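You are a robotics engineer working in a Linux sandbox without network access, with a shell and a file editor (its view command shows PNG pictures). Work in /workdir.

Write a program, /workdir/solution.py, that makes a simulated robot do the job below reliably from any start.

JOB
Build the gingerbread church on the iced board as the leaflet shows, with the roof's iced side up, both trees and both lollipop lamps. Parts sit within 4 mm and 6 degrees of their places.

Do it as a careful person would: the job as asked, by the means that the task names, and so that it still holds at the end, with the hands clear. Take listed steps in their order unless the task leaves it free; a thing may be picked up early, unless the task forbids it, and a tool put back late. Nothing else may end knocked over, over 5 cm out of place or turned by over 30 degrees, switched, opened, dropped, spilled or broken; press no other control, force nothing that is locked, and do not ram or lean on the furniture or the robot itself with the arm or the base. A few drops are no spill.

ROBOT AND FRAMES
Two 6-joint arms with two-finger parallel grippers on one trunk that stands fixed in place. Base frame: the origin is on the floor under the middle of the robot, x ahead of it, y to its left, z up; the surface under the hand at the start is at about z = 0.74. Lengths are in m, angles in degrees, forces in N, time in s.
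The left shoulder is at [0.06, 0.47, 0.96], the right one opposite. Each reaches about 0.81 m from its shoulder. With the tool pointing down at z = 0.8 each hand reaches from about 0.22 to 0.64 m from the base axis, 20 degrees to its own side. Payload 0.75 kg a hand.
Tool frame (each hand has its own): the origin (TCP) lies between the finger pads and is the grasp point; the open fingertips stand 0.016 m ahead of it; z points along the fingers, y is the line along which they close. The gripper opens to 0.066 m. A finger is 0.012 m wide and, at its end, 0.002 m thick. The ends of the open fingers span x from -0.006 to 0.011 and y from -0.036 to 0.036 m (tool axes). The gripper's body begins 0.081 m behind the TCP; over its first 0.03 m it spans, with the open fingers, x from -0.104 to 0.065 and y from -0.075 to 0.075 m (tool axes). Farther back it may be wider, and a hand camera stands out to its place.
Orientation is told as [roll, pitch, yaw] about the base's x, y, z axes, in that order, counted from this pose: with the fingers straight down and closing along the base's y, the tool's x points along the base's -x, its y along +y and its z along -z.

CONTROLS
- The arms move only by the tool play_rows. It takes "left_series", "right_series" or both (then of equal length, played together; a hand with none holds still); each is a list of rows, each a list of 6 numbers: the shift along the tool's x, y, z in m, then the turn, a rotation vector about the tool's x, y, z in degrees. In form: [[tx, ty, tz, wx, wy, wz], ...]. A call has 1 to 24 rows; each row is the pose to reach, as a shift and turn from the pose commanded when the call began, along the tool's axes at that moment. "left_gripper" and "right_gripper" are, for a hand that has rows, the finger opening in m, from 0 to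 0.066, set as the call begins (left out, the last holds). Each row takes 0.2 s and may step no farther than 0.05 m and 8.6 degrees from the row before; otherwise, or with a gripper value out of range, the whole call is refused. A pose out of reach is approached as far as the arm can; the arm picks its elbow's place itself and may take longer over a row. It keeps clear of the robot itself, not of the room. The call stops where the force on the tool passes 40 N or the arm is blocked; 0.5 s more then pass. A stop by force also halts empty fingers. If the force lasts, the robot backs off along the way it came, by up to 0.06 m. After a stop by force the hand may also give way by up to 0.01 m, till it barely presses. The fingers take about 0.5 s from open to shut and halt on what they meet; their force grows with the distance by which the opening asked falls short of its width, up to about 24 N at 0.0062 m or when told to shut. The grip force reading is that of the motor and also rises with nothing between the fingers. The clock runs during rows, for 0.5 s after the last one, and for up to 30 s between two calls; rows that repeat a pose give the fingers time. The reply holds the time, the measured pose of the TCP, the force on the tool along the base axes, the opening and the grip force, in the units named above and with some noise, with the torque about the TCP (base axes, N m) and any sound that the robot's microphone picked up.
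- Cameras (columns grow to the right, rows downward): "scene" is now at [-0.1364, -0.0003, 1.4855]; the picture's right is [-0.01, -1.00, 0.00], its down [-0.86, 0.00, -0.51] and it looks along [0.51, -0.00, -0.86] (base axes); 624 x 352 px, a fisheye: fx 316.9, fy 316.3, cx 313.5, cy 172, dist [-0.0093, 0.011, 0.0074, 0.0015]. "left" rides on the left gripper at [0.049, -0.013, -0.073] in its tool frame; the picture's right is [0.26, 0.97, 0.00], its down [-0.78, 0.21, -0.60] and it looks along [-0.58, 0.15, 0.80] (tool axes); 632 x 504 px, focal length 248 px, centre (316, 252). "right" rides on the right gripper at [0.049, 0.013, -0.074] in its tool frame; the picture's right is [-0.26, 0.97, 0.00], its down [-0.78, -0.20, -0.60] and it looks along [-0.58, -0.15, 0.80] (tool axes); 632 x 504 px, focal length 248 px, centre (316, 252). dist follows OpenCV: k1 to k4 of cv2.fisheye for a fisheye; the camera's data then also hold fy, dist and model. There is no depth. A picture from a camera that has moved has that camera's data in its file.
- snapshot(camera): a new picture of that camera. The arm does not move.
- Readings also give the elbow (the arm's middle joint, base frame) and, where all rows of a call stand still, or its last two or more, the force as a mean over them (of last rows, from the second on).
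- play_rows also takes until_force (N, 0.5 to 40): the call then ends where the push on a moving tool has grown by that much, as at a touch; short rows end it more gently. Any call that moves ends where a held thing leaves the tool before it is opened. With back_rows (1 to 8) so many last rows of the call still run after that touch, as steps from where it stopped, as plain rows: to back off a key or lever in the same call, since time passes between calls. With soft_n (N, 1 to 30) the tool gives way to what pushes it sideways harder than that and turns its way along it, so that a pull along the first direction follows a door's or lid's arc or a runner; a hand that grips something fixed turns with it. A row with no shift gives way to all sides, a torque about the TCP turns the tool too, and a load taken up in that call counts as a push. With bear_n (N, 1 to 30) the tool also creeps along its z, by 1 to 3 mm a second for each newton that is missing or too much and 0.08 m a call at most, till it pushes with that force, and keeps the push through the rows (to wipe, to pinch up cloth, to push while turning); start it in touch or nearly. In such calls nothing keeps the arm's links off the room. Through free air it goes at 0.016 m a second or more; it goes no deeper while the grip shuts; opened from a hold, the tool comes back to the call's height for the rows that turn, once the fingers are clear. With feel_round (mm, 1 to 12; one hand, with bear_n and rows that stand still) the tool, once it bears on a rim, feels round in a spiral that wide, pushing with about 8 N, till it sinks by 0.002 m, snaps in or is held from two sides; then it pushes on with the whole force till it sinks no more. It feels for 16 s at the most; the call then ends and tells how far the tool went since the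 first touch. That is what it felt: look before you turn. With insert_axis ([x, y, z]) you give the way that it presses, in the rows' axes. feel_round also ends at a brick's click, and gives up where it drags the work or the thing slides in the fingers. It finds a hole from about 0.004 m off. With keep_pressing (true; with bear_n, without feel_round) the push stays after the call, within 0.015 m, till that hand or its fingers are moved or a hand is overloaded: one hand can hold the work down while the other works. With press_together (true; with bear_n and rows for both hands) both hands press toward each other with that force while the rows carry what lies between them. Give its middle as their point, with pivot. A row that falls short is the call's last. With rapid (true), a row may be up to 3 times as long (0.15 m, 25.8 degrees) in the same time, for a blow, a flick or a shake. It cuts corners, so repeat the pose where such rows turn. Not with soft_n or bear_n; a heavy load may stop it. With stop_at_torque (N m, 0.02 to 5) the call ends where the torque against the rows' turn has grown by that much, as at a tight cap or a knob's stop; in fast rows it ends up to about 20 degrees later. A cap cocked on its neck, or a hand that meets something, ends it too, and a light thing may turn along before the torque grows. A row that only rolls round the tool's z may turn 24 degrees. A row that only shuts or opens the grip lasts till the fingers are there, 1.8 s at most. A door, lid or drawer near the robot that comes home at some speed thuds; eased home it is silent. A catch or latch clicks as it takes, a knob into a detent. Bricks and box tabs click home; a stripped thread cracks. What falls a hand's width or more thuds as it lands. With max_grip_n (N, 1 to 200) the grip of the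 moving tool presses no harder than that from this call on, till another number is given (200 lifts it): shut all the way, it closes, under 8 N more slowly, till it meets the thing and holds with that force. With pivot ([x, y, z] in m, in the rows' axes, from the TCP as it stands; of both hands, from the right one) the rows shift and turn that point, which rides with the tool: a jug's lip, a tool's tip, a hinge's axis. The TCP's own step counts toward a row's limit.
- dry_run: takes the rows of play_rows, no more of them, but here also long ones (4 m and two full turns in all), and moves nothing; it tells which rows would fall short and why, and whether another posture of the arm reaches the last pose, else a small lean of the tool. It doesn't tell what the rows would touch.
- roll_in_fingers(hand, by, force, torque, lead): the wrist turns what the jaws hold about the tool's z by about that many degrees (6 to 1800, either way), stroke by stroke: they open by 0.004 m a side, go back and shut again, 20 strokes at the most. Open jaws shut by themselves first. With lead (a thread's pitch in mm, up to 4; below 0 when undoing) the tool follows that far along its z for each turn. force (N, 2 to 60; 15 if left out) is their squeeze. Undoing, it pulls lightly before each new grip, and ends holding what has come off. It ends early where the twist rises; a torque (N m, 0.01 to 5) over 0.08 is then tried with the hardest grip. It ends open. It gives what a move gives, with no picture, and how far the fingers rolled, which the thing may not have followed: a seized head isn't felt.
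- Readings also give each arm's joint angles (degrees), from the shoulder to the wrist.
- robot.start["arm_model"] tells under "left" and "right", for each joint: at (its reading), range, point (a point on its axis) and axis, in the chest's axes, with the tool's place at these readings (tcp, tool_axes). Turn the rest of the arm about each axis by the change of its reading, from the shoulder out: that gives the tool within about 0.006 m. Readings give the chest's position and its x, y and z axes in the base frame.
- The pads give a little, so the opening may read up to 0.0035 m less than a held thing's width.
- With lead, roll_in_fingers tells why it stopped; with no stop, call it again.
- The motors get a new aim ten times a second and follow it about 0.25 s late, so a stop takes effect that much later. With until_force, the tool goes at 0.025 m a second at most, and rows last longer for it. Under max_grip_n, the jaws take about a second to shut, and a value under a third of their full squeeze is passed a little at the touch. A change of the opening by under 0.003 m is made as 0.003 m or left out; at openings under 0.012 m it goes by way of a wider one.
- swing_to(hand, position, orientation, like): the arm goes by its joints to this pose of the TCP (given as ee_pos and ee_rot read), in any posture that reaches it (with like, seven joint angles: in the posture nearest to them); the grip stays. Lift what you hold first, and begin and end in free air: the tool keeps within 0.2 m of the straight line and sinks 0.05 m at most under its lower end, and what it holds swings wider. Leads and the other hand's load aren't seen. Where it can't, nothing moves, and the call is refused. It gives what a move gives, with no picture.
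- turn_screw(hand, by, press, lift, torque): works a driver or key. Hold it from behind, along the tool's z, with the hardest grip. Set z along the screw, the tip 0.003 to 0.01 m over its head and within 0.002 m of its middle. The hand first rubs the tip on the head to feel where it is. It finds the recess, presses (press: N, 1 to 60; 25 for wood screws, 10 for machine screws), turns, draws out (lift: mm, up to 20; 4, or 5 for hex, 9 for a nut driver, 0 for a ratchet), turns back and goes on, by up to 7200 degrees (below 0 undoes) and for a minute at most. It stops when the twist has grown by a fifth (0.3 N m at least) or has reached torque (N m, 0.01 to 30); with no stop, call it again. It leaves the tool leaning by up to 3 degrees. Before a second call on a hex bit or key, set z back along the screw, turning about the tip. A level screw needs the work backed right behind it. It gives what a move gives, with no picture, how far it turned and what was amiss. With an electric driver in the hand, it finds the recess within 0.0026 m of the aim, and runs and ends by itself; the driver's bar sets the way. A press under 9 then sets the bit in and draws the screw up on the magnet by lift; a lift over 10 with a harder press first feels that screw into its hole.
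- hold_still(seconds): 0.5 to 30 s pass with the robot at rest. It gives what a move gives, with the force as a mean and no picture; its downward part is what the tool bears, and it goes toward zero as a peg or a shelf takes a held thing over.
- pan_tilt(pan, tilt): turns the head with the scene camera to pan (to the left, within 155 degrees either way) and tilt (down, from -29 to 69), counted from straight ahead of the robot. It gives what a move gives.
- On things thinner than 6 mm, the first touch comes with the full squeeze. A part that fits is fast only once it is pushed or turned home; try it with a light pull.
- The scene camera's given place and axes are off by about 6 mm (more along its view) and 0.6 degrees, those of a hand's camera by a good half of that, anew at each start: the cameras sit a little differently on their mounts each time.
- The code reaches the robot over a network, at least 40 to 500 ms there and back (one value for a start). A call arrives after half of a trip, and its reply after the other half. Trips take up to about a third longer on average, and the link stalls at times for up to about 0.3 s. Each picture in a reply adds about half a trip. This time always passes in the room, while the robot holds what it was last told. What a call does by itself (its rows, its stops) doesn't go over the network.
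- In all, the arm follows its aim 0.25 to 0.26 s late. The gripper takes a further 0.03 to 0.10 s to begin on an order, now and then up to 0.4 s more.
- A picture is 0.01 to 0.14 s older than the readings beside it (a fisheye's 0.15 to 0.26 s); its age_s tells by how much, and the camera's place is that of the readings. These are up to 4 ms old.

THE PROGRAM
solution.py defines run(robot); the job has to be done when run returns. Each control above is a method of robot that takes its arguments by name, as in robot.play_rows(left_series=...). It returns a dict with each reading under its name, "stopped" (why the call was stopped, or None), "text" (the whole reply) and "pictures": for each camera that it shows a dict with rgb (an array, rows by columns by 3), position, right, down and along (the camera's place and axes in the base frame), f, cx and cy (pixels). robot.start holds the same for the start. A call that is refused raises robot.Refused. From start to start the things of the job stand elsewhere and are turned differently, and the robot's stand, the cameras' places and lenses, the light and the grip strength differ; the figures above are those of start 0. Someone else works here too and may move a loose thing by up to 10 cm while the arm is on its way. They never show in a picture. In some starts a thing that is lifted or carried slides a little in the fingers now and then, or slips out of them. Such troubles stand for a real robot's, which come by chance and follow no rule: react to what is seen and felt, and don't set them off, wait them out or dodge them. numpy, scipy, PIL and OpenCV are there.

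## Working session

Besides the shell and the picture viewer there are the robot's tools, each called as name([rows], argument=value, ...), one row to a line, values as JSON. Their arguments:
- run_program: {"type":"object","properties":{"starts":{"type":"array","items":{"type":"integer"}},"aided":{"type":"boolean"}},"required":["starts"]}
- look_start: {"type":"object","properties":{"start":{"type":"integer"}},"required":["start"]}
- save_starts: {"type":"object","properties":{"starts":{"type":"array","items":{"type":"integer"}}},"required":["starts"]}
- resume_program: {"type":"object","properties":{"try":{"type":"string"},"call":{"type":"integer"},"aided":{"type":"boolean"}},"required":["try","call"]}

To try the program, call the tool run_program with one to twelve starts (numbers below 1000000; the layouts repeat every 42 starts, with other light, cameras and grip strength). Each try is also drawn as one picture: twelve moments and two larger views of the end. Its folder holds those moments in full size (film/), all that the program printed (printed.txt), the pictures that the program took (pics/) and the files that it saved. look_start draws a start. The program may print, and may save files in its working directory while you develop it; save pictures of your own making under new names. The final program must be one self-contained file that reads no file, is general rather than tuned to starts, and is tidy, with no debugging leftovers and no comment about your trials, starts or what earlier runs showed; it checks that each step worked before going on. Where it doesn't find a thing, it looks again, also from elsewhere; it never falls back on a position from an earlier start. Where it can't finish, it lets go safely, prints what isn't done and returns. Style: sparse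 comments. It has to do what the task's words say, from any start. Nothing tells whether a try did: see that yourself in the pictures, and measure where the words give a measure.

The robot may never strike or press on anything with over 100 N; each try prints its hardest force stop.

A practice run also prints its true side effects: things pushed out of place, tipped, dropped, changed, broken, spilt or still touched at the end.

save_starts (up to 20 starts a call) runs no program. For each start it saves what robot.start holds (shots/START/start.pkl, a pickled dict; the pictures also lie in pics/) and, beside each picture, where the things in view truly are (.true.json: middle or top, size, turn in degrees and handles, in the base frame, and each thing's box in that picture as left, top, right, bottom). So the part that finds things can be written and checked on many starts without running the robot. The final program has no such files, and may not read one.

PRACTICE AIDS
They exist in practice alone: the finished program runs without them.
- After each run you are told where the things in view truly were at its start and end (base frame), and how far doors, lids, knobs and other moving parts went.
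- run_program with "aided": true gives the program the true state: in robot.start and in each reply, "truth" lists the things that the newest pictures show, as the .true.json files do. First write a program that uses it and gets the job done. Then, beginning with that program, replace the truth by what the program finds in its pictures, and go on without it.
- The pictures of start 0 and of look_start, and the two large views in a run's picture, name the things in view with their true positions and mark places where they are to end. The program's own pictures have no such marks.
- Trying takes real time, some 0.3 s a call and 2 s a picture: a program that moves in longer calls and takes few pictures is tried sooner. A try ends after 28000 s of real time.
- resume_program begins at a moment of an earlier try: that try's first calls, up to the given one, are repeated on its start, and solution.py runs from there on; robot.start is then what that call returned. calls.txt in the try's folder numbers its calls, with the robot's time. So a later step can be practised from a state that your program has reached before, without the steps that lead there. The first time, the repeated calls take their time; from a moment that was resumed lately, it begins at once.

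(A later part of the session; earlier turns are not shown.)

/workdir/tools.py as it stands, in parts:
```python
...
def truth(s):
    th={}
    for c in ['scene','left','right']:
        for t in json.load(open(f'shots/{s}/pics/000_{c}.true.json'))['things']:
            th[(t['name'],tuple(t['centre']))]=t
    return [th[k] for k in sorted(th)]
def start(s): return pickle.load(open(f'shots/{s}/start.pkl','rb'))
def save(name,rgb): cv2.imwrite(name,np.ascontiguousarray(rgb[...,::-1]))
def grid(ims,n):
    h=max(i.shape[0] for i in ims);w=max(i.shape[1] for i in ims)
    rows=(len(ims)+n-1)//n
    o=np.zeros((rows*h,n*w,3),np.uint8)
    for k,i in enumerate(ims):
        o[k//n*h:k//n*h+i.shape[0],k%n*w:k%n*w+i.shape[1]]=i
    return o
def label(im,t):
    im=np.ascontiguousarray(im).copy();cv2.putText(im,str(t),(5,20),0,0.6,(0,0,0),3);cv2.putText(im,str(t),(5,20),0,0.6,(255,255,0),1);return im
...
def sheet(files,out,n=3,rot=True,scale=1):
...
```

View /workdir/tmp/a.png

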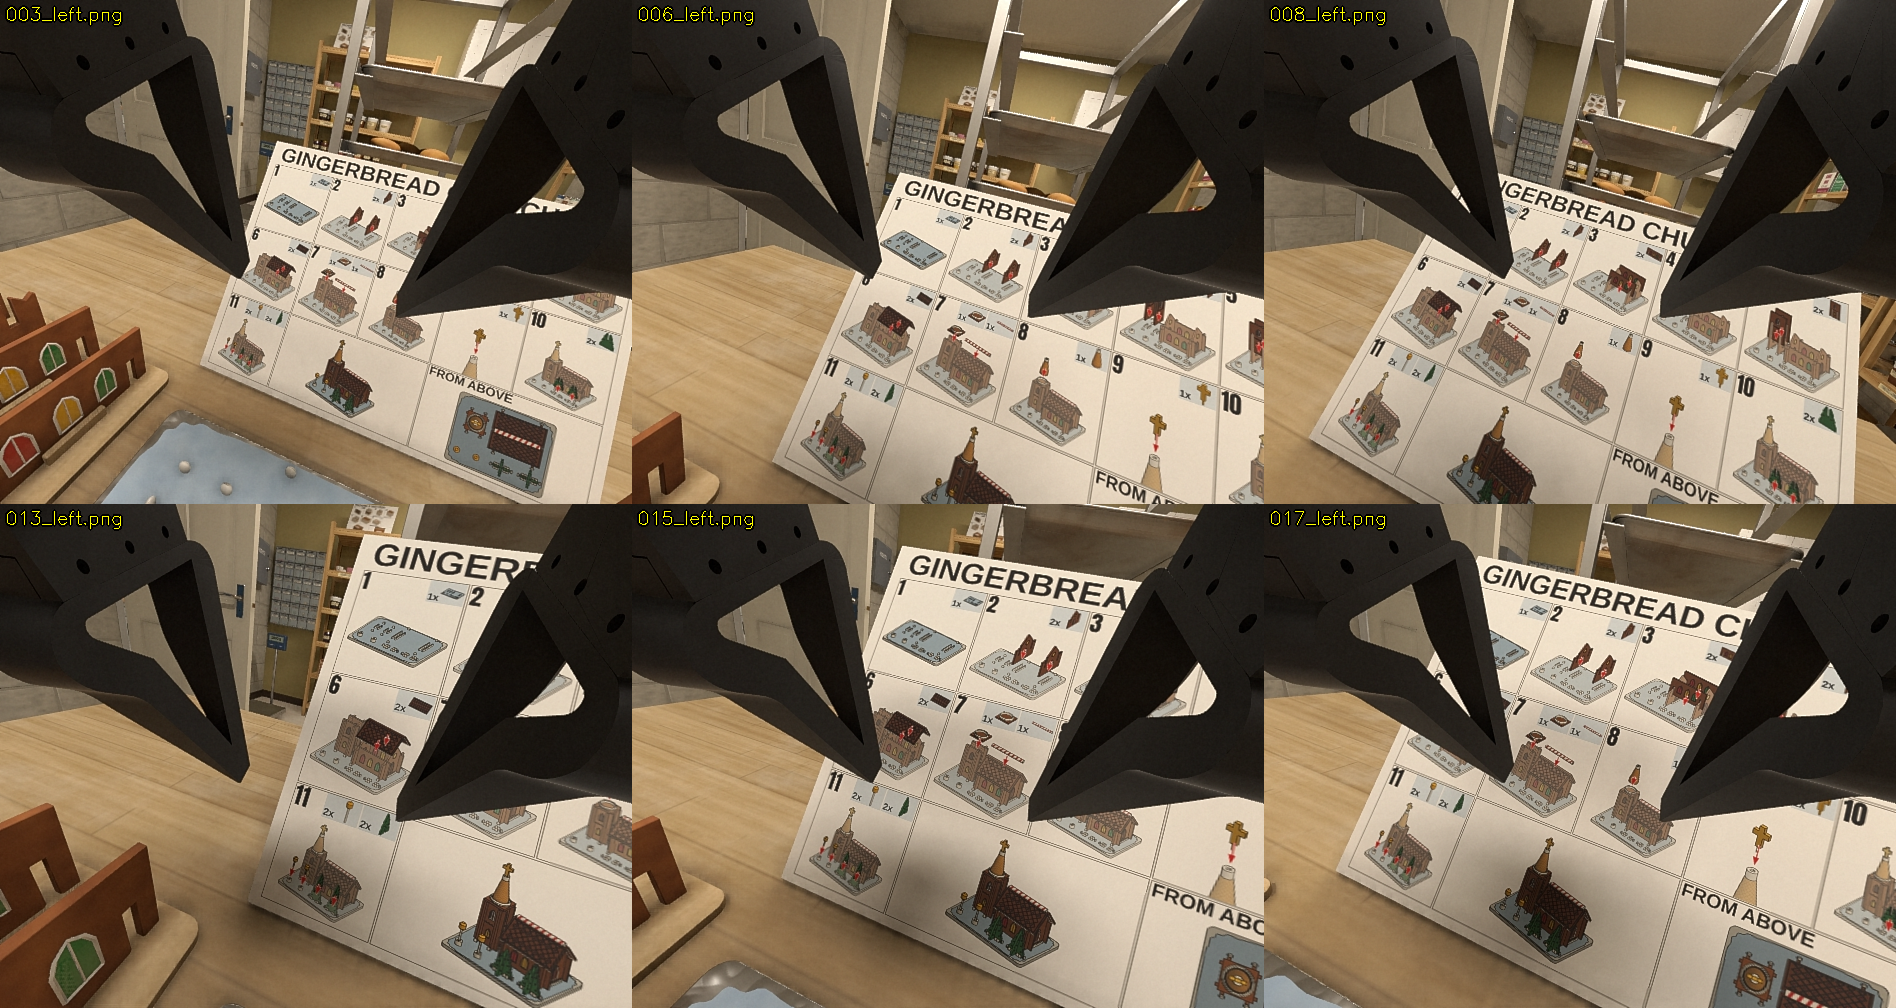

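View /workdir/tmp/b.png

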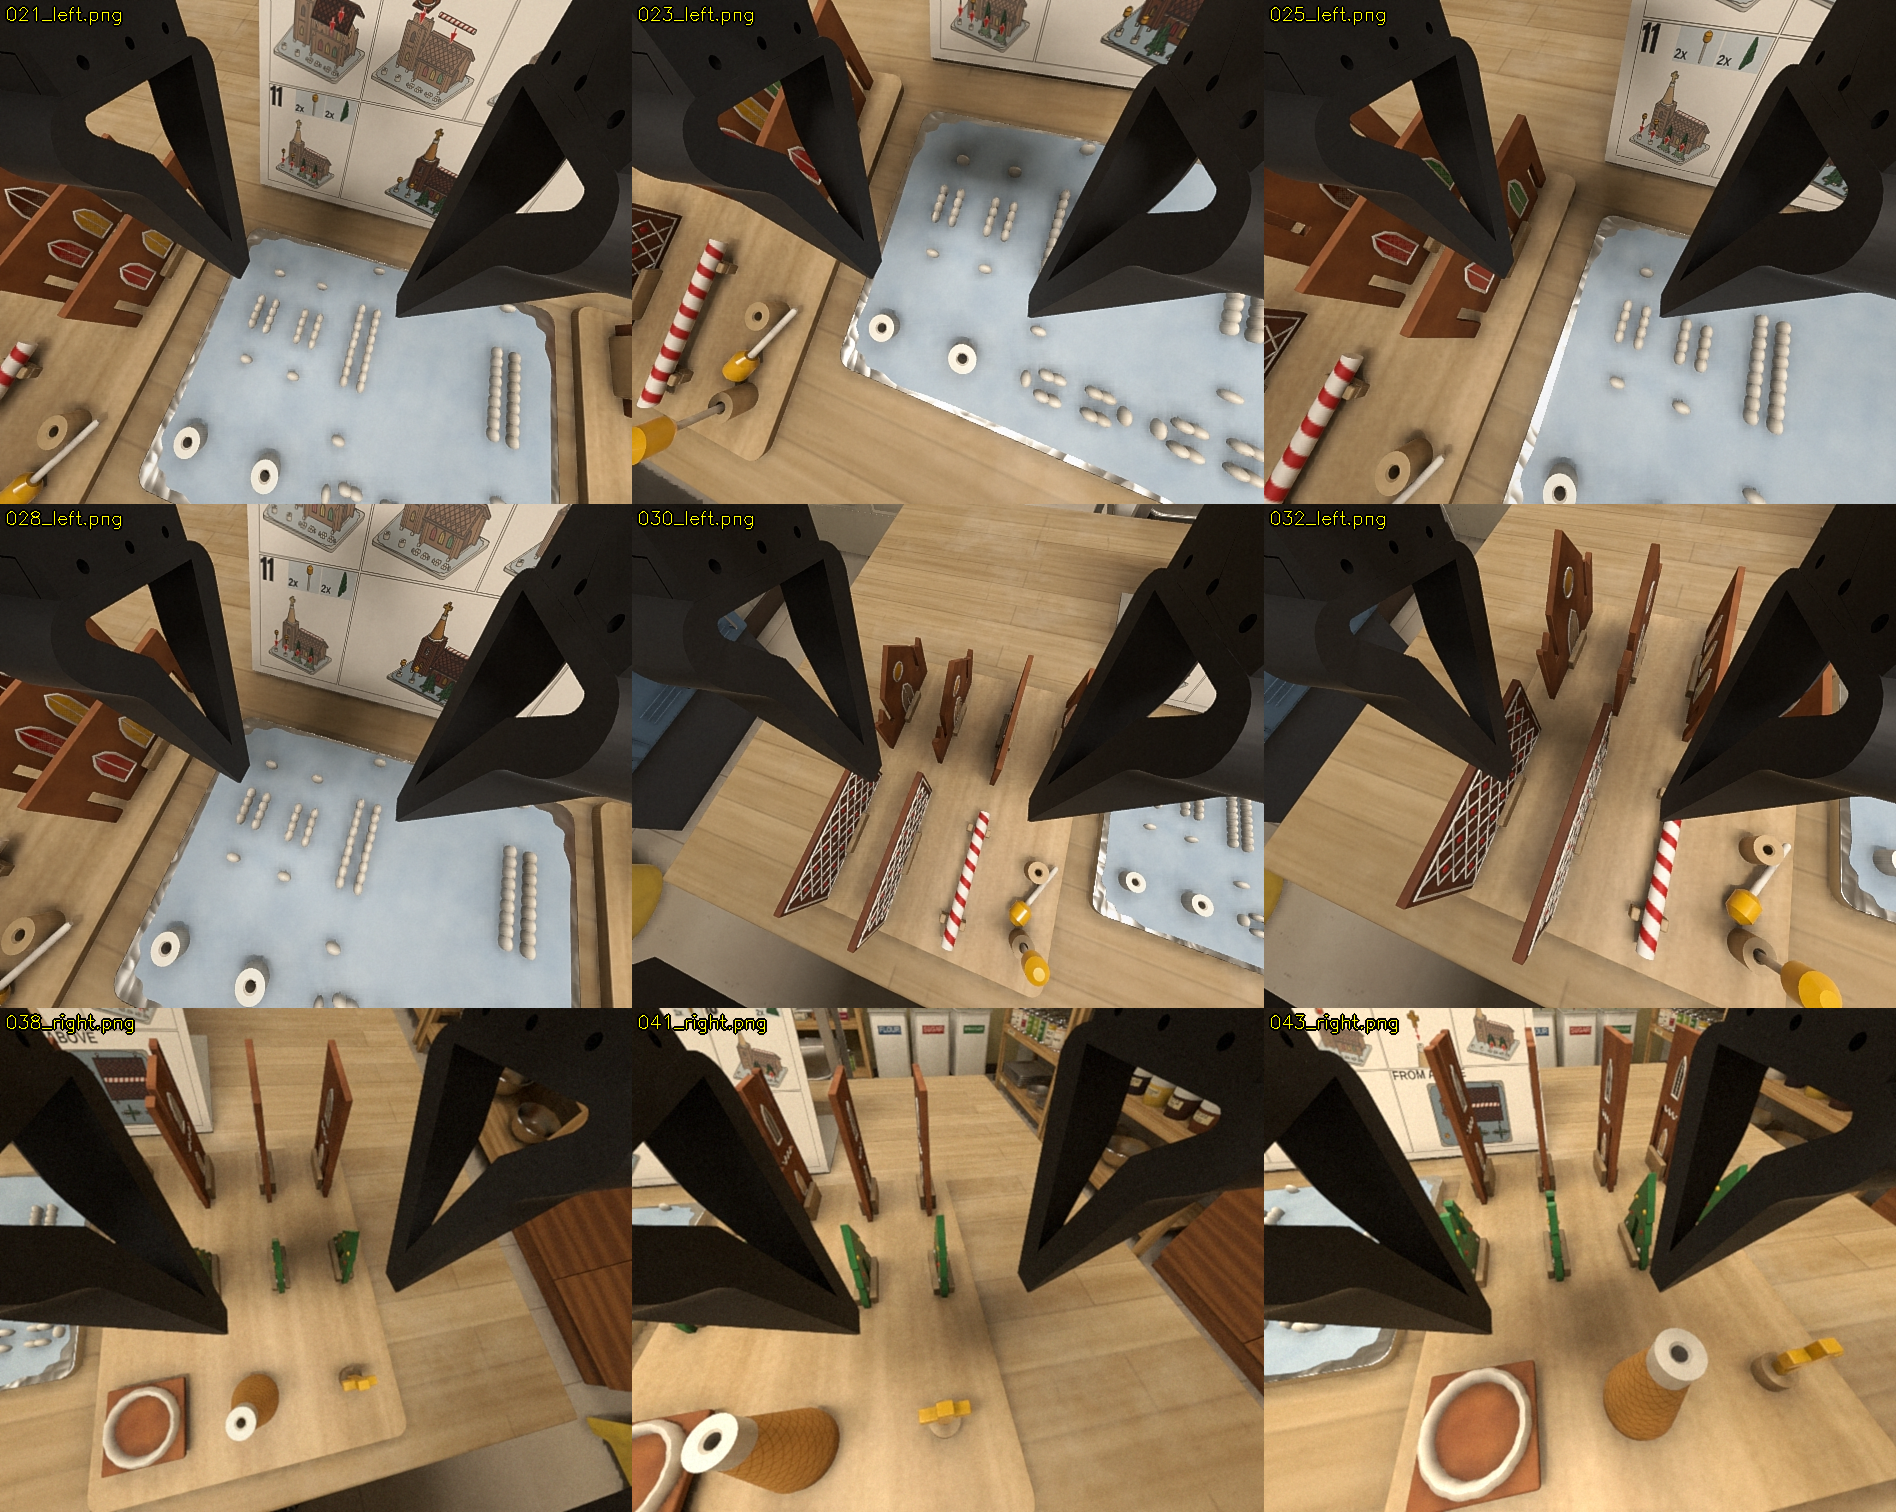

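```bash
cd /workdir
python3 -c "
from tools import *
for s in list(range(50)):
    d=start(s);o=[]
    for c in ('left','right'):
        im=d['pictures'][c]['rgb'];g=cv2.cvtColor(im,cv2.COLOR_RGB2GRAY).astype(np.float32)
        gx=np.hypot(cv2.Sobel(g,-1,1,0),cv2.Sobel(g,-1,0,1));lap=np.abs(cv2.Laplacian(g,-1))
        o.append('%s f%.1f sharp %.2f noise %.1f mean %s'%(c,d['pictures'][c]['f'],lap[gx>np.percentile(gx,99)].mean()/gx[gx>np.percentile(gx,99)].mean()*10,np.median(lap),im.reshape(-1,3).mean(0).round()))
    print(s,*o,d['pictures']['scene']['position'].round(2))
" | cut -c1-150
python3 - <<'EOF'
import sys; sys.path.insert(0,'/workdir')
from tools import *
def proj(p,P):
    d=P-p['position'];x=d@p['right'];y=d@p['down'];z=d@p['along']
    if p.get('model')=='fisheye':
        r=np.hypot(x,y);th=np.arctan2(r,z);k=p['dist'];td=th*(1+k[0]*th**2+k[1]*th**4+k[2]*th**6+k[3]*th**8)
        return p['cx']+p['f']*td*x/r,p['cy']+p['fy']*td*y/r
    return p['cx']+p['f']*x/z,p['cy']+p['f']*y/z
ims=[]
for s in range(42):
    d=start(s);n=[t for t in truth(s) if t['name']=='nave wall'][0]['centre']
    X,Y=np.meshgrid(n[0]+0.2-np.arange(240)*0.0022,n[1]+0.33-np.arange(470)*0.0022,indexing='ij')
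    u,v=proj(d['pictures']['scene'],np.stack([X,Y,X*0+0.75],-1))
    ims.append(label(cv2.remap(d['pictures']['scene']['rgb'],u.astype('f'),v.astype('f'),cv2.INTER_CUBIC),s))
save('/workdir/tmp/a.png',grid(ims[:24],4));save('/workdir/tmp/b.png',grid(ims[24:],4))
EOF
```

```text
0 left f248.3 sharp 2.39 noise 4.0 mean [105.  92.  76.] right f248.3 sharp 1.79 noise 3.0 mean [119. 103.  83.] [-0.14 -0.    1.49]
1 left f248.3 sharp 0.49 noise 4.0 mean [128. 114.  94.] right f248.3 sharp 0.73 noise 6.0 mean [122. 100.  78.] [-0.12  0.02  1.51]
2 left f248.3 sharp 0.97 noise 6.0 mean [108.  96.  80.] right f248.3 sharp 1.61 noise 5.0 mean [107.  90.  71.] [-0.11  0.    1.53]
3 left f248.3 sharp 1.46 noise 6.0 mean [109.  96.  79.] right f248.3 sharp 1.17 noise 5.0 mean [126. 105.  79.] [-0.11  0.01  1.52]
4 left f248.3 sharp 1.16 noise 5.0 mean [115. 100.  82.] right f248.3 sharp 2.29 noise 4.0 mean [95. 82. 65.] [-0.12  0.03  1.53]
5 left f248.3 sharp 0.57 noise 3.0 mean [120. 109.  94.] right f248.3 sharp 1.36 noise 3.0 mean [121. 108.  88.] [-0.14  0.02  1.48]
6 left f248.3 sharp 0.59 noise 5.0 mean [112. 108.  97.] right f248.3 sharp 0.64 noise 4.0 mean [99. 89. 74.] [-0.15  0.01  1.48]
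7 left f248.3 sharp 1.11 noise 6.0 mean [124. 111.  94.] right f248.3 sharp 0.56 noise 2.0 mean [105.  92.  76.] [-0.15  0.01  1.47]
8 left f248.3 sharp 2.39 noise 3.0 mean [127. 111.  91.] right f248.3 sharp 1.38 noise 4.0 mean [117.  99.  79.] [-0.11 -0.    1.52]
9 left f248.3 sharp 0.40 noise 2.0 mean [113.  95.  77.] right f248.3 sharp 0.49 noise 3.0 mean [116.  98.  77.] [-0.14  0.02  1.48]
10 left f248.3 sharp 0.63 noise 6.0 mean [98. 89. 77.] right f248.3 sharp 1.08 noise 4.0 mean [129. 110.  90.] [-0.12  0.01  1.52]
11 left f248.3 sharp 0.95 noise 4.0 mean [126. 106.  85.] right f248.3 sharp 0.80 noise 3.0 mean [119. 105.  86.] [-0.13  0.01  1.49]
12 left f248.3 sharp 0.44 noise 5.0 mean [125. 114.  98.] right f248.3 sharp 0.84 noise 6.0 mean [131. 117.  95.] [-0.13  0.03  1.49]
13 left f248.3 sharp 0.59 noise 5.0 mean [101.  93.  83.] right f248.3 sharp 0.69 noise 5.0 mean [107.  94.  79.] [-0.12  0.03  1.51]
14 left f248.3 sharp 0.53 noise 6.0 mean [106.  93.  74.] right f248.3 sharp 2.65 noise 4.0 mean [157. 141. 117.] [-0.14 -0.03  1.49]
15 left f248.3 sharp 0.62 noise 4.0 mean [110. 101.  84.] right f248.3 sharp 1.77 noise 4.0 mean [124. 110.  92.] [-0.11 -0.01  1.53]
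16 left f248.3 sharp 0.55 noise 6.0 mean [104.  91.  76.] right f248.3 sharp 1.70 noise 5.0 mean [118.  99.  77.] [-0.13 -0.02  1.5 ]
17 left f248.3 sharp 1.21 noise 6.0 mean [102.  88.  70.] right f248.3 sharp 1.08 noise 3.0 mean [122. 114.  94.] [-0.14  0.05  1.5 ]
18 left f248.3 sharp 1.40 noise 6.0 mean [109.  94.  75.] right f248.3 sharp 1.98 noise 3.0 mean [100.  91.  77.] [-0.12  0.03  1.51]
19 left f248.3 sharp 2.39 noise 7.0 mean [136. 113.  94.] right f248.3 sharp 1.47 noise 3.0 mean [124. 104.  82.] [-0.12  0.02  1.51]
20 left f248.3 sharp 1.39 noise 3.0 mean [120. 102.  81.] right f248.3 sharp 0.86 noise 3.0 mean [130. 111.  88.] [-0.13  0.01  1.5 ]
21 left f248.3 sharp 0.52 noise 5.0 mean [109.  97.  85.] right f248.3 sharp 0.48 noise 5.0 mean [101.  88.  71.] [-0.11  0.    1.53]
22 left f248.3 sharp 0.47 noise 6.0 mean [136. 119.  97.] right f248.3 sharp 0.54 noise 5.0 mean [125. 109.  90.] [-0.14  0.01  1.48]
23 left f248.3 sharp 1.66 noise 4.0 mean [126. 111.  93.] right f248.3 sharp 0.52 noise 4.0 mean [124. 108.  87.] [-0.13  0.02  1.5 ]
24 left f248.3 sharp 1.29 noise 6.0 mean [120. 104.  84.] right f248.3 sharp 1.53 noise 5.0 mean [114.  94.  74.] [-0.12 -0.01  1.51]
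25 left f248.3 sharp 1.46 noise 3.0 mean [143. 125. 103.] right f248.3 sharp 1.26 noise 3.0 mean [103.  90.  73.] [-0.15  0.    1.47]
26 left f248.3 sharp 0.91 noise 3.0 mean [120. 105.  86.] right f248.3 sharp 2.26 noise 5.0 mean [125. 110.  85.] [-0.13  0.02  1.49]
27 left f248.3 sharp 0.51 noise 3.0 mean [112.  96.  77.] right f248.3 sharp 0.43 noise 3.0 mean [129. 113.  91.] [-0.13  0.01  1.5 ]
28 left f248.3 sharp 1.24 noise 6.0 mean [139. 125. 102.] right f248.3 sharp 1.12 noise 6.0 mean [98. 80. 62.] [-0.11  0.02  1.52]
29 left f248.3 sharp 0.84 noise 6.0 mean [128. 108.  86.] right f248.3 sharp 0.65 noise 5.0 mean [126.  95.  70.] [-0.15 -0.    1.47]
30 left f248.3 sharp 1.96 noise 4.0 mean [115. 102.  87.] right f248.3 sharp 1.84 noise 5.0 mean [122. 106.  88.] [-0.13  0.04  1.51]
31 left f248.3 sharp 0.87 noise 4.0 mean [131. 116. 101.] right f248.3 sharp 1.38 noise 3.0 mean [118. 102.  83.] [-0.12  0.01  1.5 ]
32 left f248.3 sharp 0.50 noise 3.0 mean [131. 105.  81.] right f248.3 sharp 0.72 noise 5.0 mean [126. 111.  92.] [-0.13  0.03  1.5 ]
33 left f248.3 sharp 0.79 noise 3.0 mean [110.  97.  81.] right f248.3 sharp 0.71 noise 4.0 mean [109.  97.  80.] [-0.13 -0.02  1.5 ]
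34 left f248.3 sharp 0.86 noise 4.0 mean [102.  91.  79.] right f248.3 sharp 0.53 noise 4.0 mean [95. 83. 68.] [-0.15 -0.    1.47]
35 left f248.3 sharp 1.58 noise 5.0 mean [114. 100.  83.] right f248.3 sharp 2.69 noise 7.0 mean [120. 109.  91.] [-0.15  0.    1.47]
36 left f248.3 sharp 0.66 noise 3.0 mean [106.  90.  75.] right f248.3 sharp 1.41 noise 3.0 mean [127. 109.  88.] [-0.15  0.03  1.48]
37 left f248.3 sharp 1.68 noise 6.0 mean [104.  92.  78.] right f248.3 sharp 0.58 noise 4.0 mean [112.  96.  78.] [-0.12 -0.01  1.5 ]
38 left f248.3 sharp 1.92 noise 3.0 mean [119. 105.  86.] right f248.3 sharp 1.03 noise 4.0 mean [111. 103.  84.] [-0.12  0.04  1.53]
39 left f248.3 sharp 0.71 noise 4.0 mean [108.  95.  77.] right f248.3 sharp 0.92 noise 3.0 mean [124. 104.  79.] [-0.11  0.    1.52]
40 left f248.3 sharp 1.50 noise 4.0 mean [120. 105.  85.] right f248.3 sharp 0.63 noise 6.0 mean [123. 103.  76.] [-0.14  0.    1.48]
41 left f248.3 sharp 1.67 noise 7.0 mean [123. 108.  90.] right f248.3 sharp 0.76 noise 4.0 mean [123. 109.  88.] [-0.13 -0.01  1.5 ]
42 left f248.3 sharp 0.52 noise 3.0 mean [130. 111.  92.] right f248.3 sharp 0.79 noise 4.0 mean [112. 103.  85.] [-0.12 -0.01  1.52]
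43 left f248.3 sharp 1.53 noise 4.0 mean [118. 103.  85.] right f248.3 sharp 0.61 noise 5.0 mean [126. 110.  88.] [-0.11 -0.    1.52]
44 left f248.3 sharp 0.75 noise 5.0 mean [114. 102.  83.] right f248.3 sharp 0.76 noise 3.0 mean [137. 118.  93.] [-0.14 -0.02  1.48]
45 left f248.3 sharp 1.98 noise 4.0 mean [92. 85. 74.] right f248.3 sharp 0.45 noise 3.0 mean [115. 103.  82.] [-0.14 -0.02  1.48]
46 left f248.3 sharp 1.01 noise 5.0 mean [109.  98.  82.] right f248.3 sharp 0.81 noise 4.0 mean [103.  87.  68.] [-0.12  0.03  1.51]
47 left f248.3 sharp 0.90 noise 3.0 mean [122. 108.  90.] right f248.3 sharp 1.86 noise 4.0 mean [137. 115.  93.] [-0.12  0.04  1.52]
48 left f248.3 sharp 0.92 noise 4.0 mean [127. 105.  86.] right f248.3 sharp 2.39 noise 3.0 mean [107.  91.  71.] [-0.12  0.02  1.51]
49 left f248.3 sharp 0.49 noise 7.0 mean [122. 108.  94.] right f248.3 sharp 1.02 noise 6.0 mean [106.  92.  77.] [-0.13  0.02  1.49]
```

View /workdir/tmp/a.png

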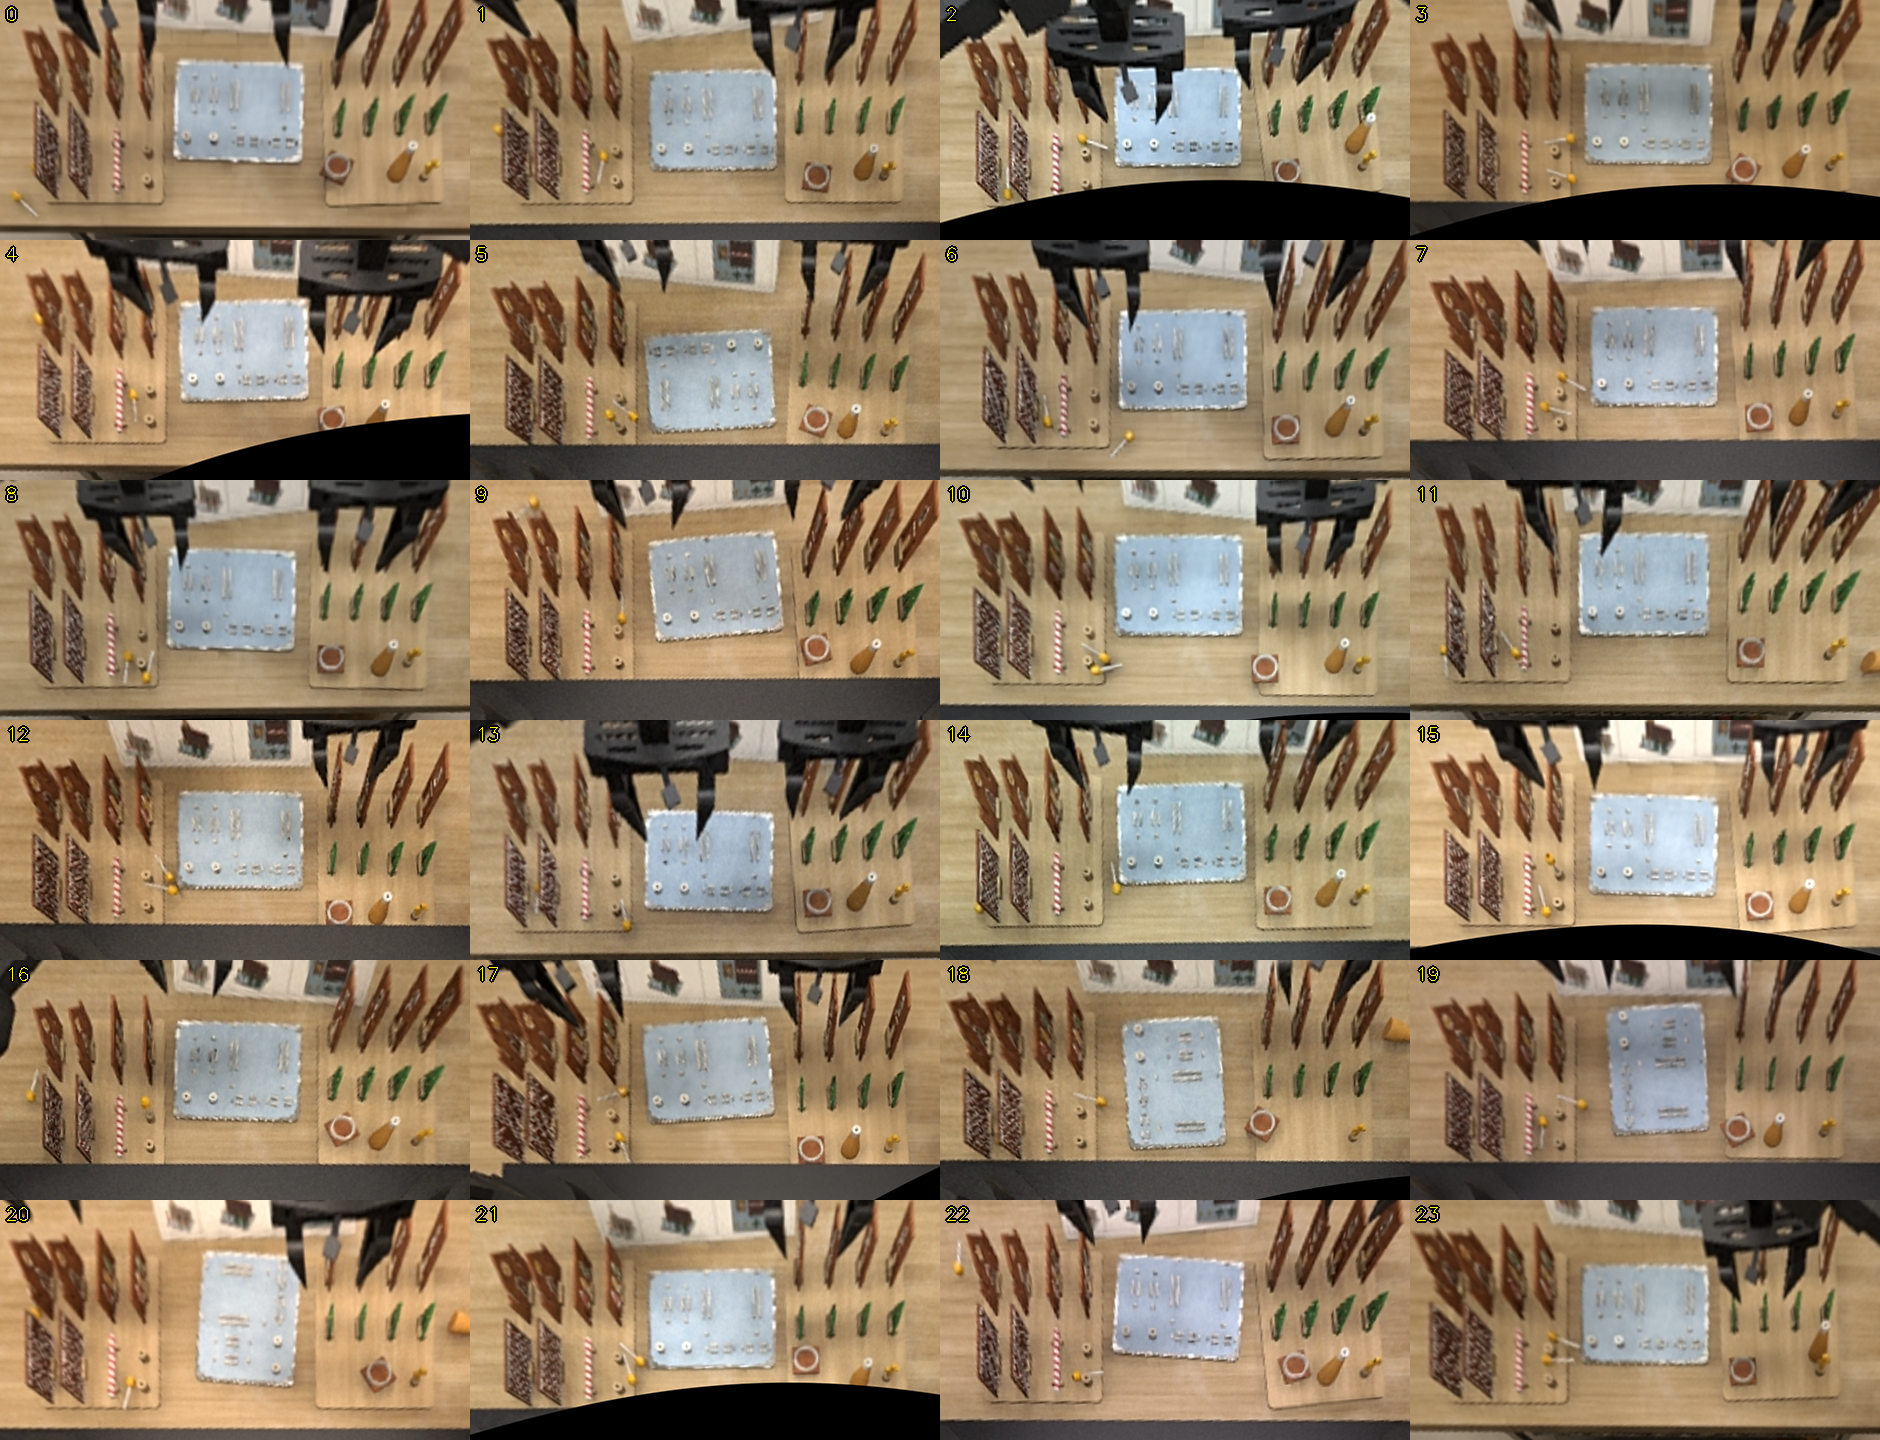

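View /workdir/tmp/b.png

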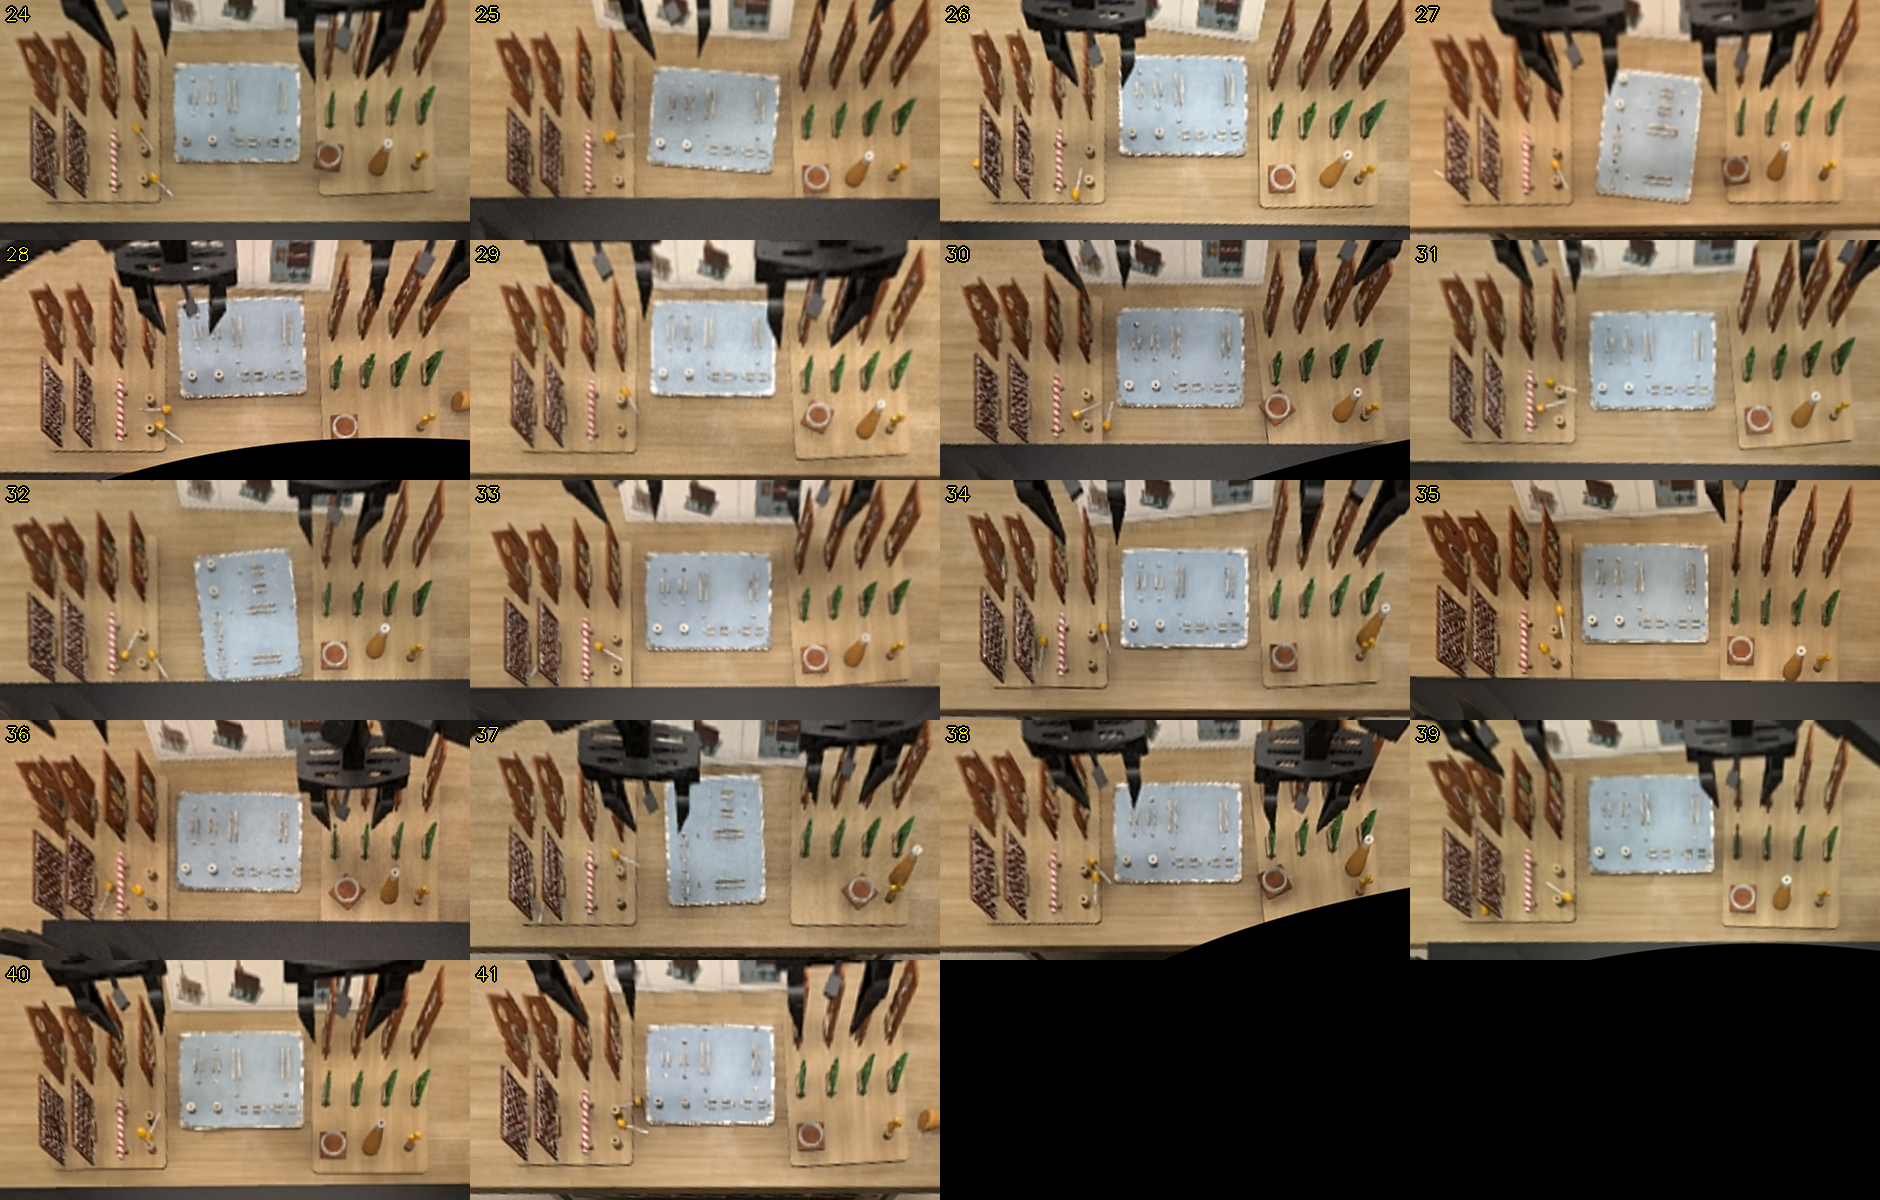

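```bash
cd /workdir; cat > explore_lib.py <<'EOF'
import numpy as np, cv2, pickle, time
from scipy.spatial.transform import Rotation as Rot
D=np.pi/180
R0=np.diag([-1.,1,-1])
def Rx(a): c,s=np.cos(a),np.sin(a); return np.array([[1,0,0],[0,c,-s],[0,s,c]])
def Ry(a): c,s=np.cos(a),np.sin(a); return np.array([[c,0,s],[0,1,0],[-s,0,c]])
def Rz(a): c,s=np.cos(a),np.sin(a); return np.array([[c,-s,0],[s,c,0],[0,0,1]])
def rpy(r,p,y): return Rz(y*D)@Ry(p*D)@Rx(r*D)@R0
def to_rpy(R): return Rot.from_matrix(R@R0).as_euler('xyz',degrees=True)
SH={'left':np.array([0.06,0.47,0.96]),'right':np.array([0.06,-0.47,0.96])}
SG={'left':np.array([-1,1,1,-1,1,-1]),'right':np.ones(6)}
LO=np.array([-175,-104,16,-175,-105,-175])*D;HI=np.array([175,70,178,175,126,175])*D
def fk(side,q):
    A=Rz(q[0]);B=A@Ry(q[1]+q[2]);R=B@Rz(q[3])@Ry(q[4])@Rz(q[5])
    return SH[side]+A@Ry(q[1])@[0.06,0,0.3]+B[:,2]*0.3+R[:,2]*0.1997,R
def ik(side,p,R,flip=False):
    w=p-R[:,2]*0.1997-SH[side];az=np.arctan2(w[1],w[0]);r=np.hypot(w[0],w[1]);d=np.linalg.norm(w);a=np.hypot(.06,.3);o=np.arctan2(.06,.3)
    c=(d*d-a*a-.09)/(2*a*.3)
    if abs(c)>1: return None
    e=np.arccos(c);q2=np.arctan2(r,w[2])-np.arctan2(.3*np.sin(e),a+.3*c)-o;q4=e+o
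    M=(Rz(az)@Ry(q2+q4)).T@R;s=-1 if flip else 1
    q=np.array([az,q2,q4,np.arctan2(s*M[1,2],s*M[0,2]),s*np.arccos(np.clip(M[2,2],-1,1)),np.arctan2(s*M[2,1],-s*M[2,0])])
    return q if (q>LO).all() and (q<HI).all() else None
LOG=[]
class Arm:
    def __init__(s,robot,side):
        s.robot=robot;s.side=side
        s.last=robot.start
        s.p,s.R=s.meas()
    def meas(s):
        return np.array(s.last[s.side+'_ee_pos']),rpy(*s.last[s.side+'_ee_rot'])
    def play(s,poses,grip=None,**kw):
        for k in range(0,len(poses),24):
            ch=poses[k:k+24]
            rows=[list(map(float,np.r_[s.R.T@(p-s.p),Rot.from_matrix(s.R.T@R).as_rotvec(degrees=True)])) for p,R in ch]
            a={s.side+'_series':rows}
            if grip is not None: a[s.side+'_gripper']=grip
            s.last=s.robot.play_rows(**a,**kw)
            s.p,s.R=ch[-1]
            LOG.append(('move',s.side,ch,{k:v for k,v in s.last.items() if k!='pictures'}))
            if s.last['stopped'] or 'out of reach' in s.last['text']:
                print('STOP',s.last['stopped'],[l for l in s.last['text'].split('\n') if 'reach' in l]);s.p,s.R=s.meas();break
        return s.last
    def move(s,p,R=None,step=0.04,ang=8,hold=0,**kw):
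        p=np.array(p,float);R=s.R if R is None else R
        d=p-s.p; w=Rot.from_matrix(s.R.T@R).as_rotvec()
        n=max(1,int(np.ceil(max(np.linalg.norm(d)/step,np.linalg.norm(w)/D/ang))))
        return s.play([(s.p+d*min(1,i/n),s.R@Rot.from_rotvec(w*min(1,i/n)).as_matrix()) for i in range(1,n+1+hold)],**kw)
    def jmove(s,p,R,hold=1,**kw):
        q1=ik(s.side,np.array(p,float),R);q0=ik(s.side,s.p,s.R)
        if q1 is None: print('unreachable',p,to_rpy(R));return None
        n=1
        while True:
            P=[fk(s.side,q0+(q1-q0)*i/n) for i in range(n+1)]
            if all(np.linalg.norm(a[0]-b[0])<0.045 and Rot.from_matrix(a[1].T@b[1]).magnitude()<8.2*D for a,b in zip(P,P[1:])): break
            n+=1
        return s.play(P[1:]+P[-1:]*hold,**kw)
    def snap(s,tag=''):
        r=s.robot.snapshot(camera=s.side)
        LOG.append(('snap',s.side,tag,r));return r
def dump(): pickle.dump(LOG,open('log.pkl','wb'))
EOF
python3 - <<'EOF'
import sys; sys.path.insert(0,'/workdir')
import os; os.chdir('/workdir')
from tools import *;from explore_lib import *
for s in range(0,42,5):
    d=start(s)
    for side in ('left','right'):
        m=d['arm_model'][side];q=np.array(m['at'])[[0,1,3,4,5,6]]*SG[side]*D
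        p,R=fk(side,q);P=np.array(d[side+'_ee_pos']);Rm=rpy(*d[side+'_ee_rot'])
        pic=d['pictures'][side];Rc=np.array([pic['right'],pic['down'],pic['along']]).T
        print(s,side,m['point'][1],((p-P)*1000).round(1),Rot.from_matrix(R.T@Rm).as_rotvec(degrees=True).round(2),(R.T@(pic['position']-p)).round(4),Rot.from_matrix(R.T@Rc).as_euler('xyz',degrees=True).round(2),((ik(side,P,Rm)-q)/D).round(2))
EOF
```

```text
0 left [0.06, 0.47, 0.0] [ 0.2 -0.3 -0.2] [ 0.03 -0.05 -0.01] [ 0.0496 -0.0125 -0.0735] [-36.71  -0.    75.09] [ 0.01 -0.11  0.11  0.01 -0.06 -0.  ]
0 right [0.06, -0.47, 0.0] [ 0.   0.4 -0.2] [-0.05 -0.07  0.09] [ 0.0485  0.0122 -0.0743] [-3.6690e+01  5.0000e-02  1.0483e+02] [-0.01 -0.15  0.21 -0.03 -0.14  0.08]
5 left [0.06, 0.47, 0.0] [ 0.1 -0.4 -0.2] [ 0.03 -0.06 -0.02] [ 0.0487 -0.0127 -0.0741] [-3.677e+01  3.000e-02  7.506e+01] [ 0.03 -0.12  0.12  0.02 -0.07 -0.  ]
5 right [0.06, -0.47, 0.0] [ 0.1  0.3 -0.1] [-0.03 -0.02  0.01] [ 0.0493  0.0126 -0.0739] [-3.6740e+01  1.0000e-01  1.0485e+02] [-0.01 -0.09  0.11  0.   -0.07 -0.01]
10 left [0.06, 0.47, 0.0] [ 0.2 -0.3 -0.1] [-0.04 -0.05  0.01] [ 0.0457 -0.0126 -0.0696] [-3.664e+01  7.000e-02  7.511e+01] [-0.02 -0.08  0.09  0.06 -0.03 -0.01]
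10 right [0.06, -0.47, 0.0] [ 0.   0.3 -0.3] [ 0.01 -0.02  0.04] [ 0.0487  0.0131 -0.0742] [-3.6610e+01  6.0000e-02  1.0485e+02] [-0.01 -0.06  0.03 -0.02  0.03  0.03]
15 left [0.06, 0.47, 0.0] [-0.  -0.4  0. ] [-0.01 -0.06 -0.05] [ 0.049  -0.0122 -0.074 ] [-36.64  -0.08  75.09] [ 0.01 -0.08  0.12  0.05 -0.06 -0.04]
15 right [0.06, -0.47, 0.0] [ 0.2  0.4 -0.1] [0.05 0.   0.07] [ 0.0486  0.0124 -0.074 ] [-3.6660e+01 -7.0000e-02  1.0485e+02] [-0.01 -0.07  0.09 -0.03  0.02  0.07]
20 left [0.06, 0.47, 0.0] [ 0.3 -0.2  0.1] [ 0.   -0.02 -0.02] [ 0.0476 -0.0119 -0.0722] [-3.669e+01 -6.000e-02  7.520e+01] [ 0.01 -0.08  0.11  0.01 -0.05 -0.01]
20 right [0.06, -0.47, 0.0] [ 0.2  0.4 -0. ] [ 0.   -0.03  0.06] [ 0.0492  0.012  -0.0742] [-3.6700e+01 -5.0000e-02  1.0496e+02] [ 0.02 -0.14  0.22 -0.03 -0.1   0.07]
25 left [0.06, 0.47, 0.0] [-0.  -0.3 -0.2] [ 0.   -0.08 -0.03] [ 0.0487 -0.013  -0.0744] [-3.677e+01 -3.000e-02  7.511e+01] [-0.   -0.1   0.12  0.06 -0.07 -0.03]
25 right [0.06, -0.47, 0.0] [0.3 0.4 0. ] [-0.02 -0.05  0.1 ] [ 0.0481  0.0126 -0.0728] [-3.6780e+01  4.0000e-02  1.0487e+02] [ 0.   -0.13  0.19 -0.02 -0.12  0.1 ]
30 left [0.06, 0.47, 0.0] [ 0.5 -0.2 -0.2] [ 0.05 -0.07 -0.02] [ 0.0486 -0.0125 -0.0741] [-3.672e+01 -5.000e-02  7.514e+01] [-0.03 -0.15  0.18  0.01 -0.11 -0.05]
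30 right [0.06, -0.47, 0.0] [-0.1  0.2 -0. ] [-0.04 -0.06  0.01] [ 0.0494  0.0126 -0.0738] [-36.72   0.   104.87] [-0.01 -0.07  0.09 -0.02 -0.09 -0.  ]
35 left [0.06, 0.47, 0.0] [ 0.2 -0.3 -0.1] [ 0.05 -0.1   0.01] [ 0.0493 -0.013  -0.0741] [-3.671e+01 -7.000e-02  7.512e+01] [ 0.02 -0.13  0.14  0.01 -0.12  0.03]
35 right [0.06, -0.47, 0.0] [ 0.1  0.4 -0.2] [-0.04 -0.01  0.05] [ 0.0484  0.0124 -0.0742] [-3.6730e+01 -1.0000e-02  1.0487e+02] [-0.02 -0.13  0.19  0.01 -0.09  0.02]
40 left [0.06, 0.47, 0.0] [ 0.2 -0.2 -0. ] [-0.02 -0.04 -0.03] [ 0.0491 -0.0121 -0.0739] [-36.63   0.    75.15] [-0.02 -0.06  0.08  0.05 -0.04 -0.05]
40 right [0.06, -0.47, 0.0] [ 0.2  0.5 -0.3] [-0.05 -0.01  0.07] [ 0.0486  0.012  -0.0741] [-3.6640e+01  1.0000e-02  1.0492e+02] [-0.02 -0.15  0.16  0.02 -0.05  0.06]
```

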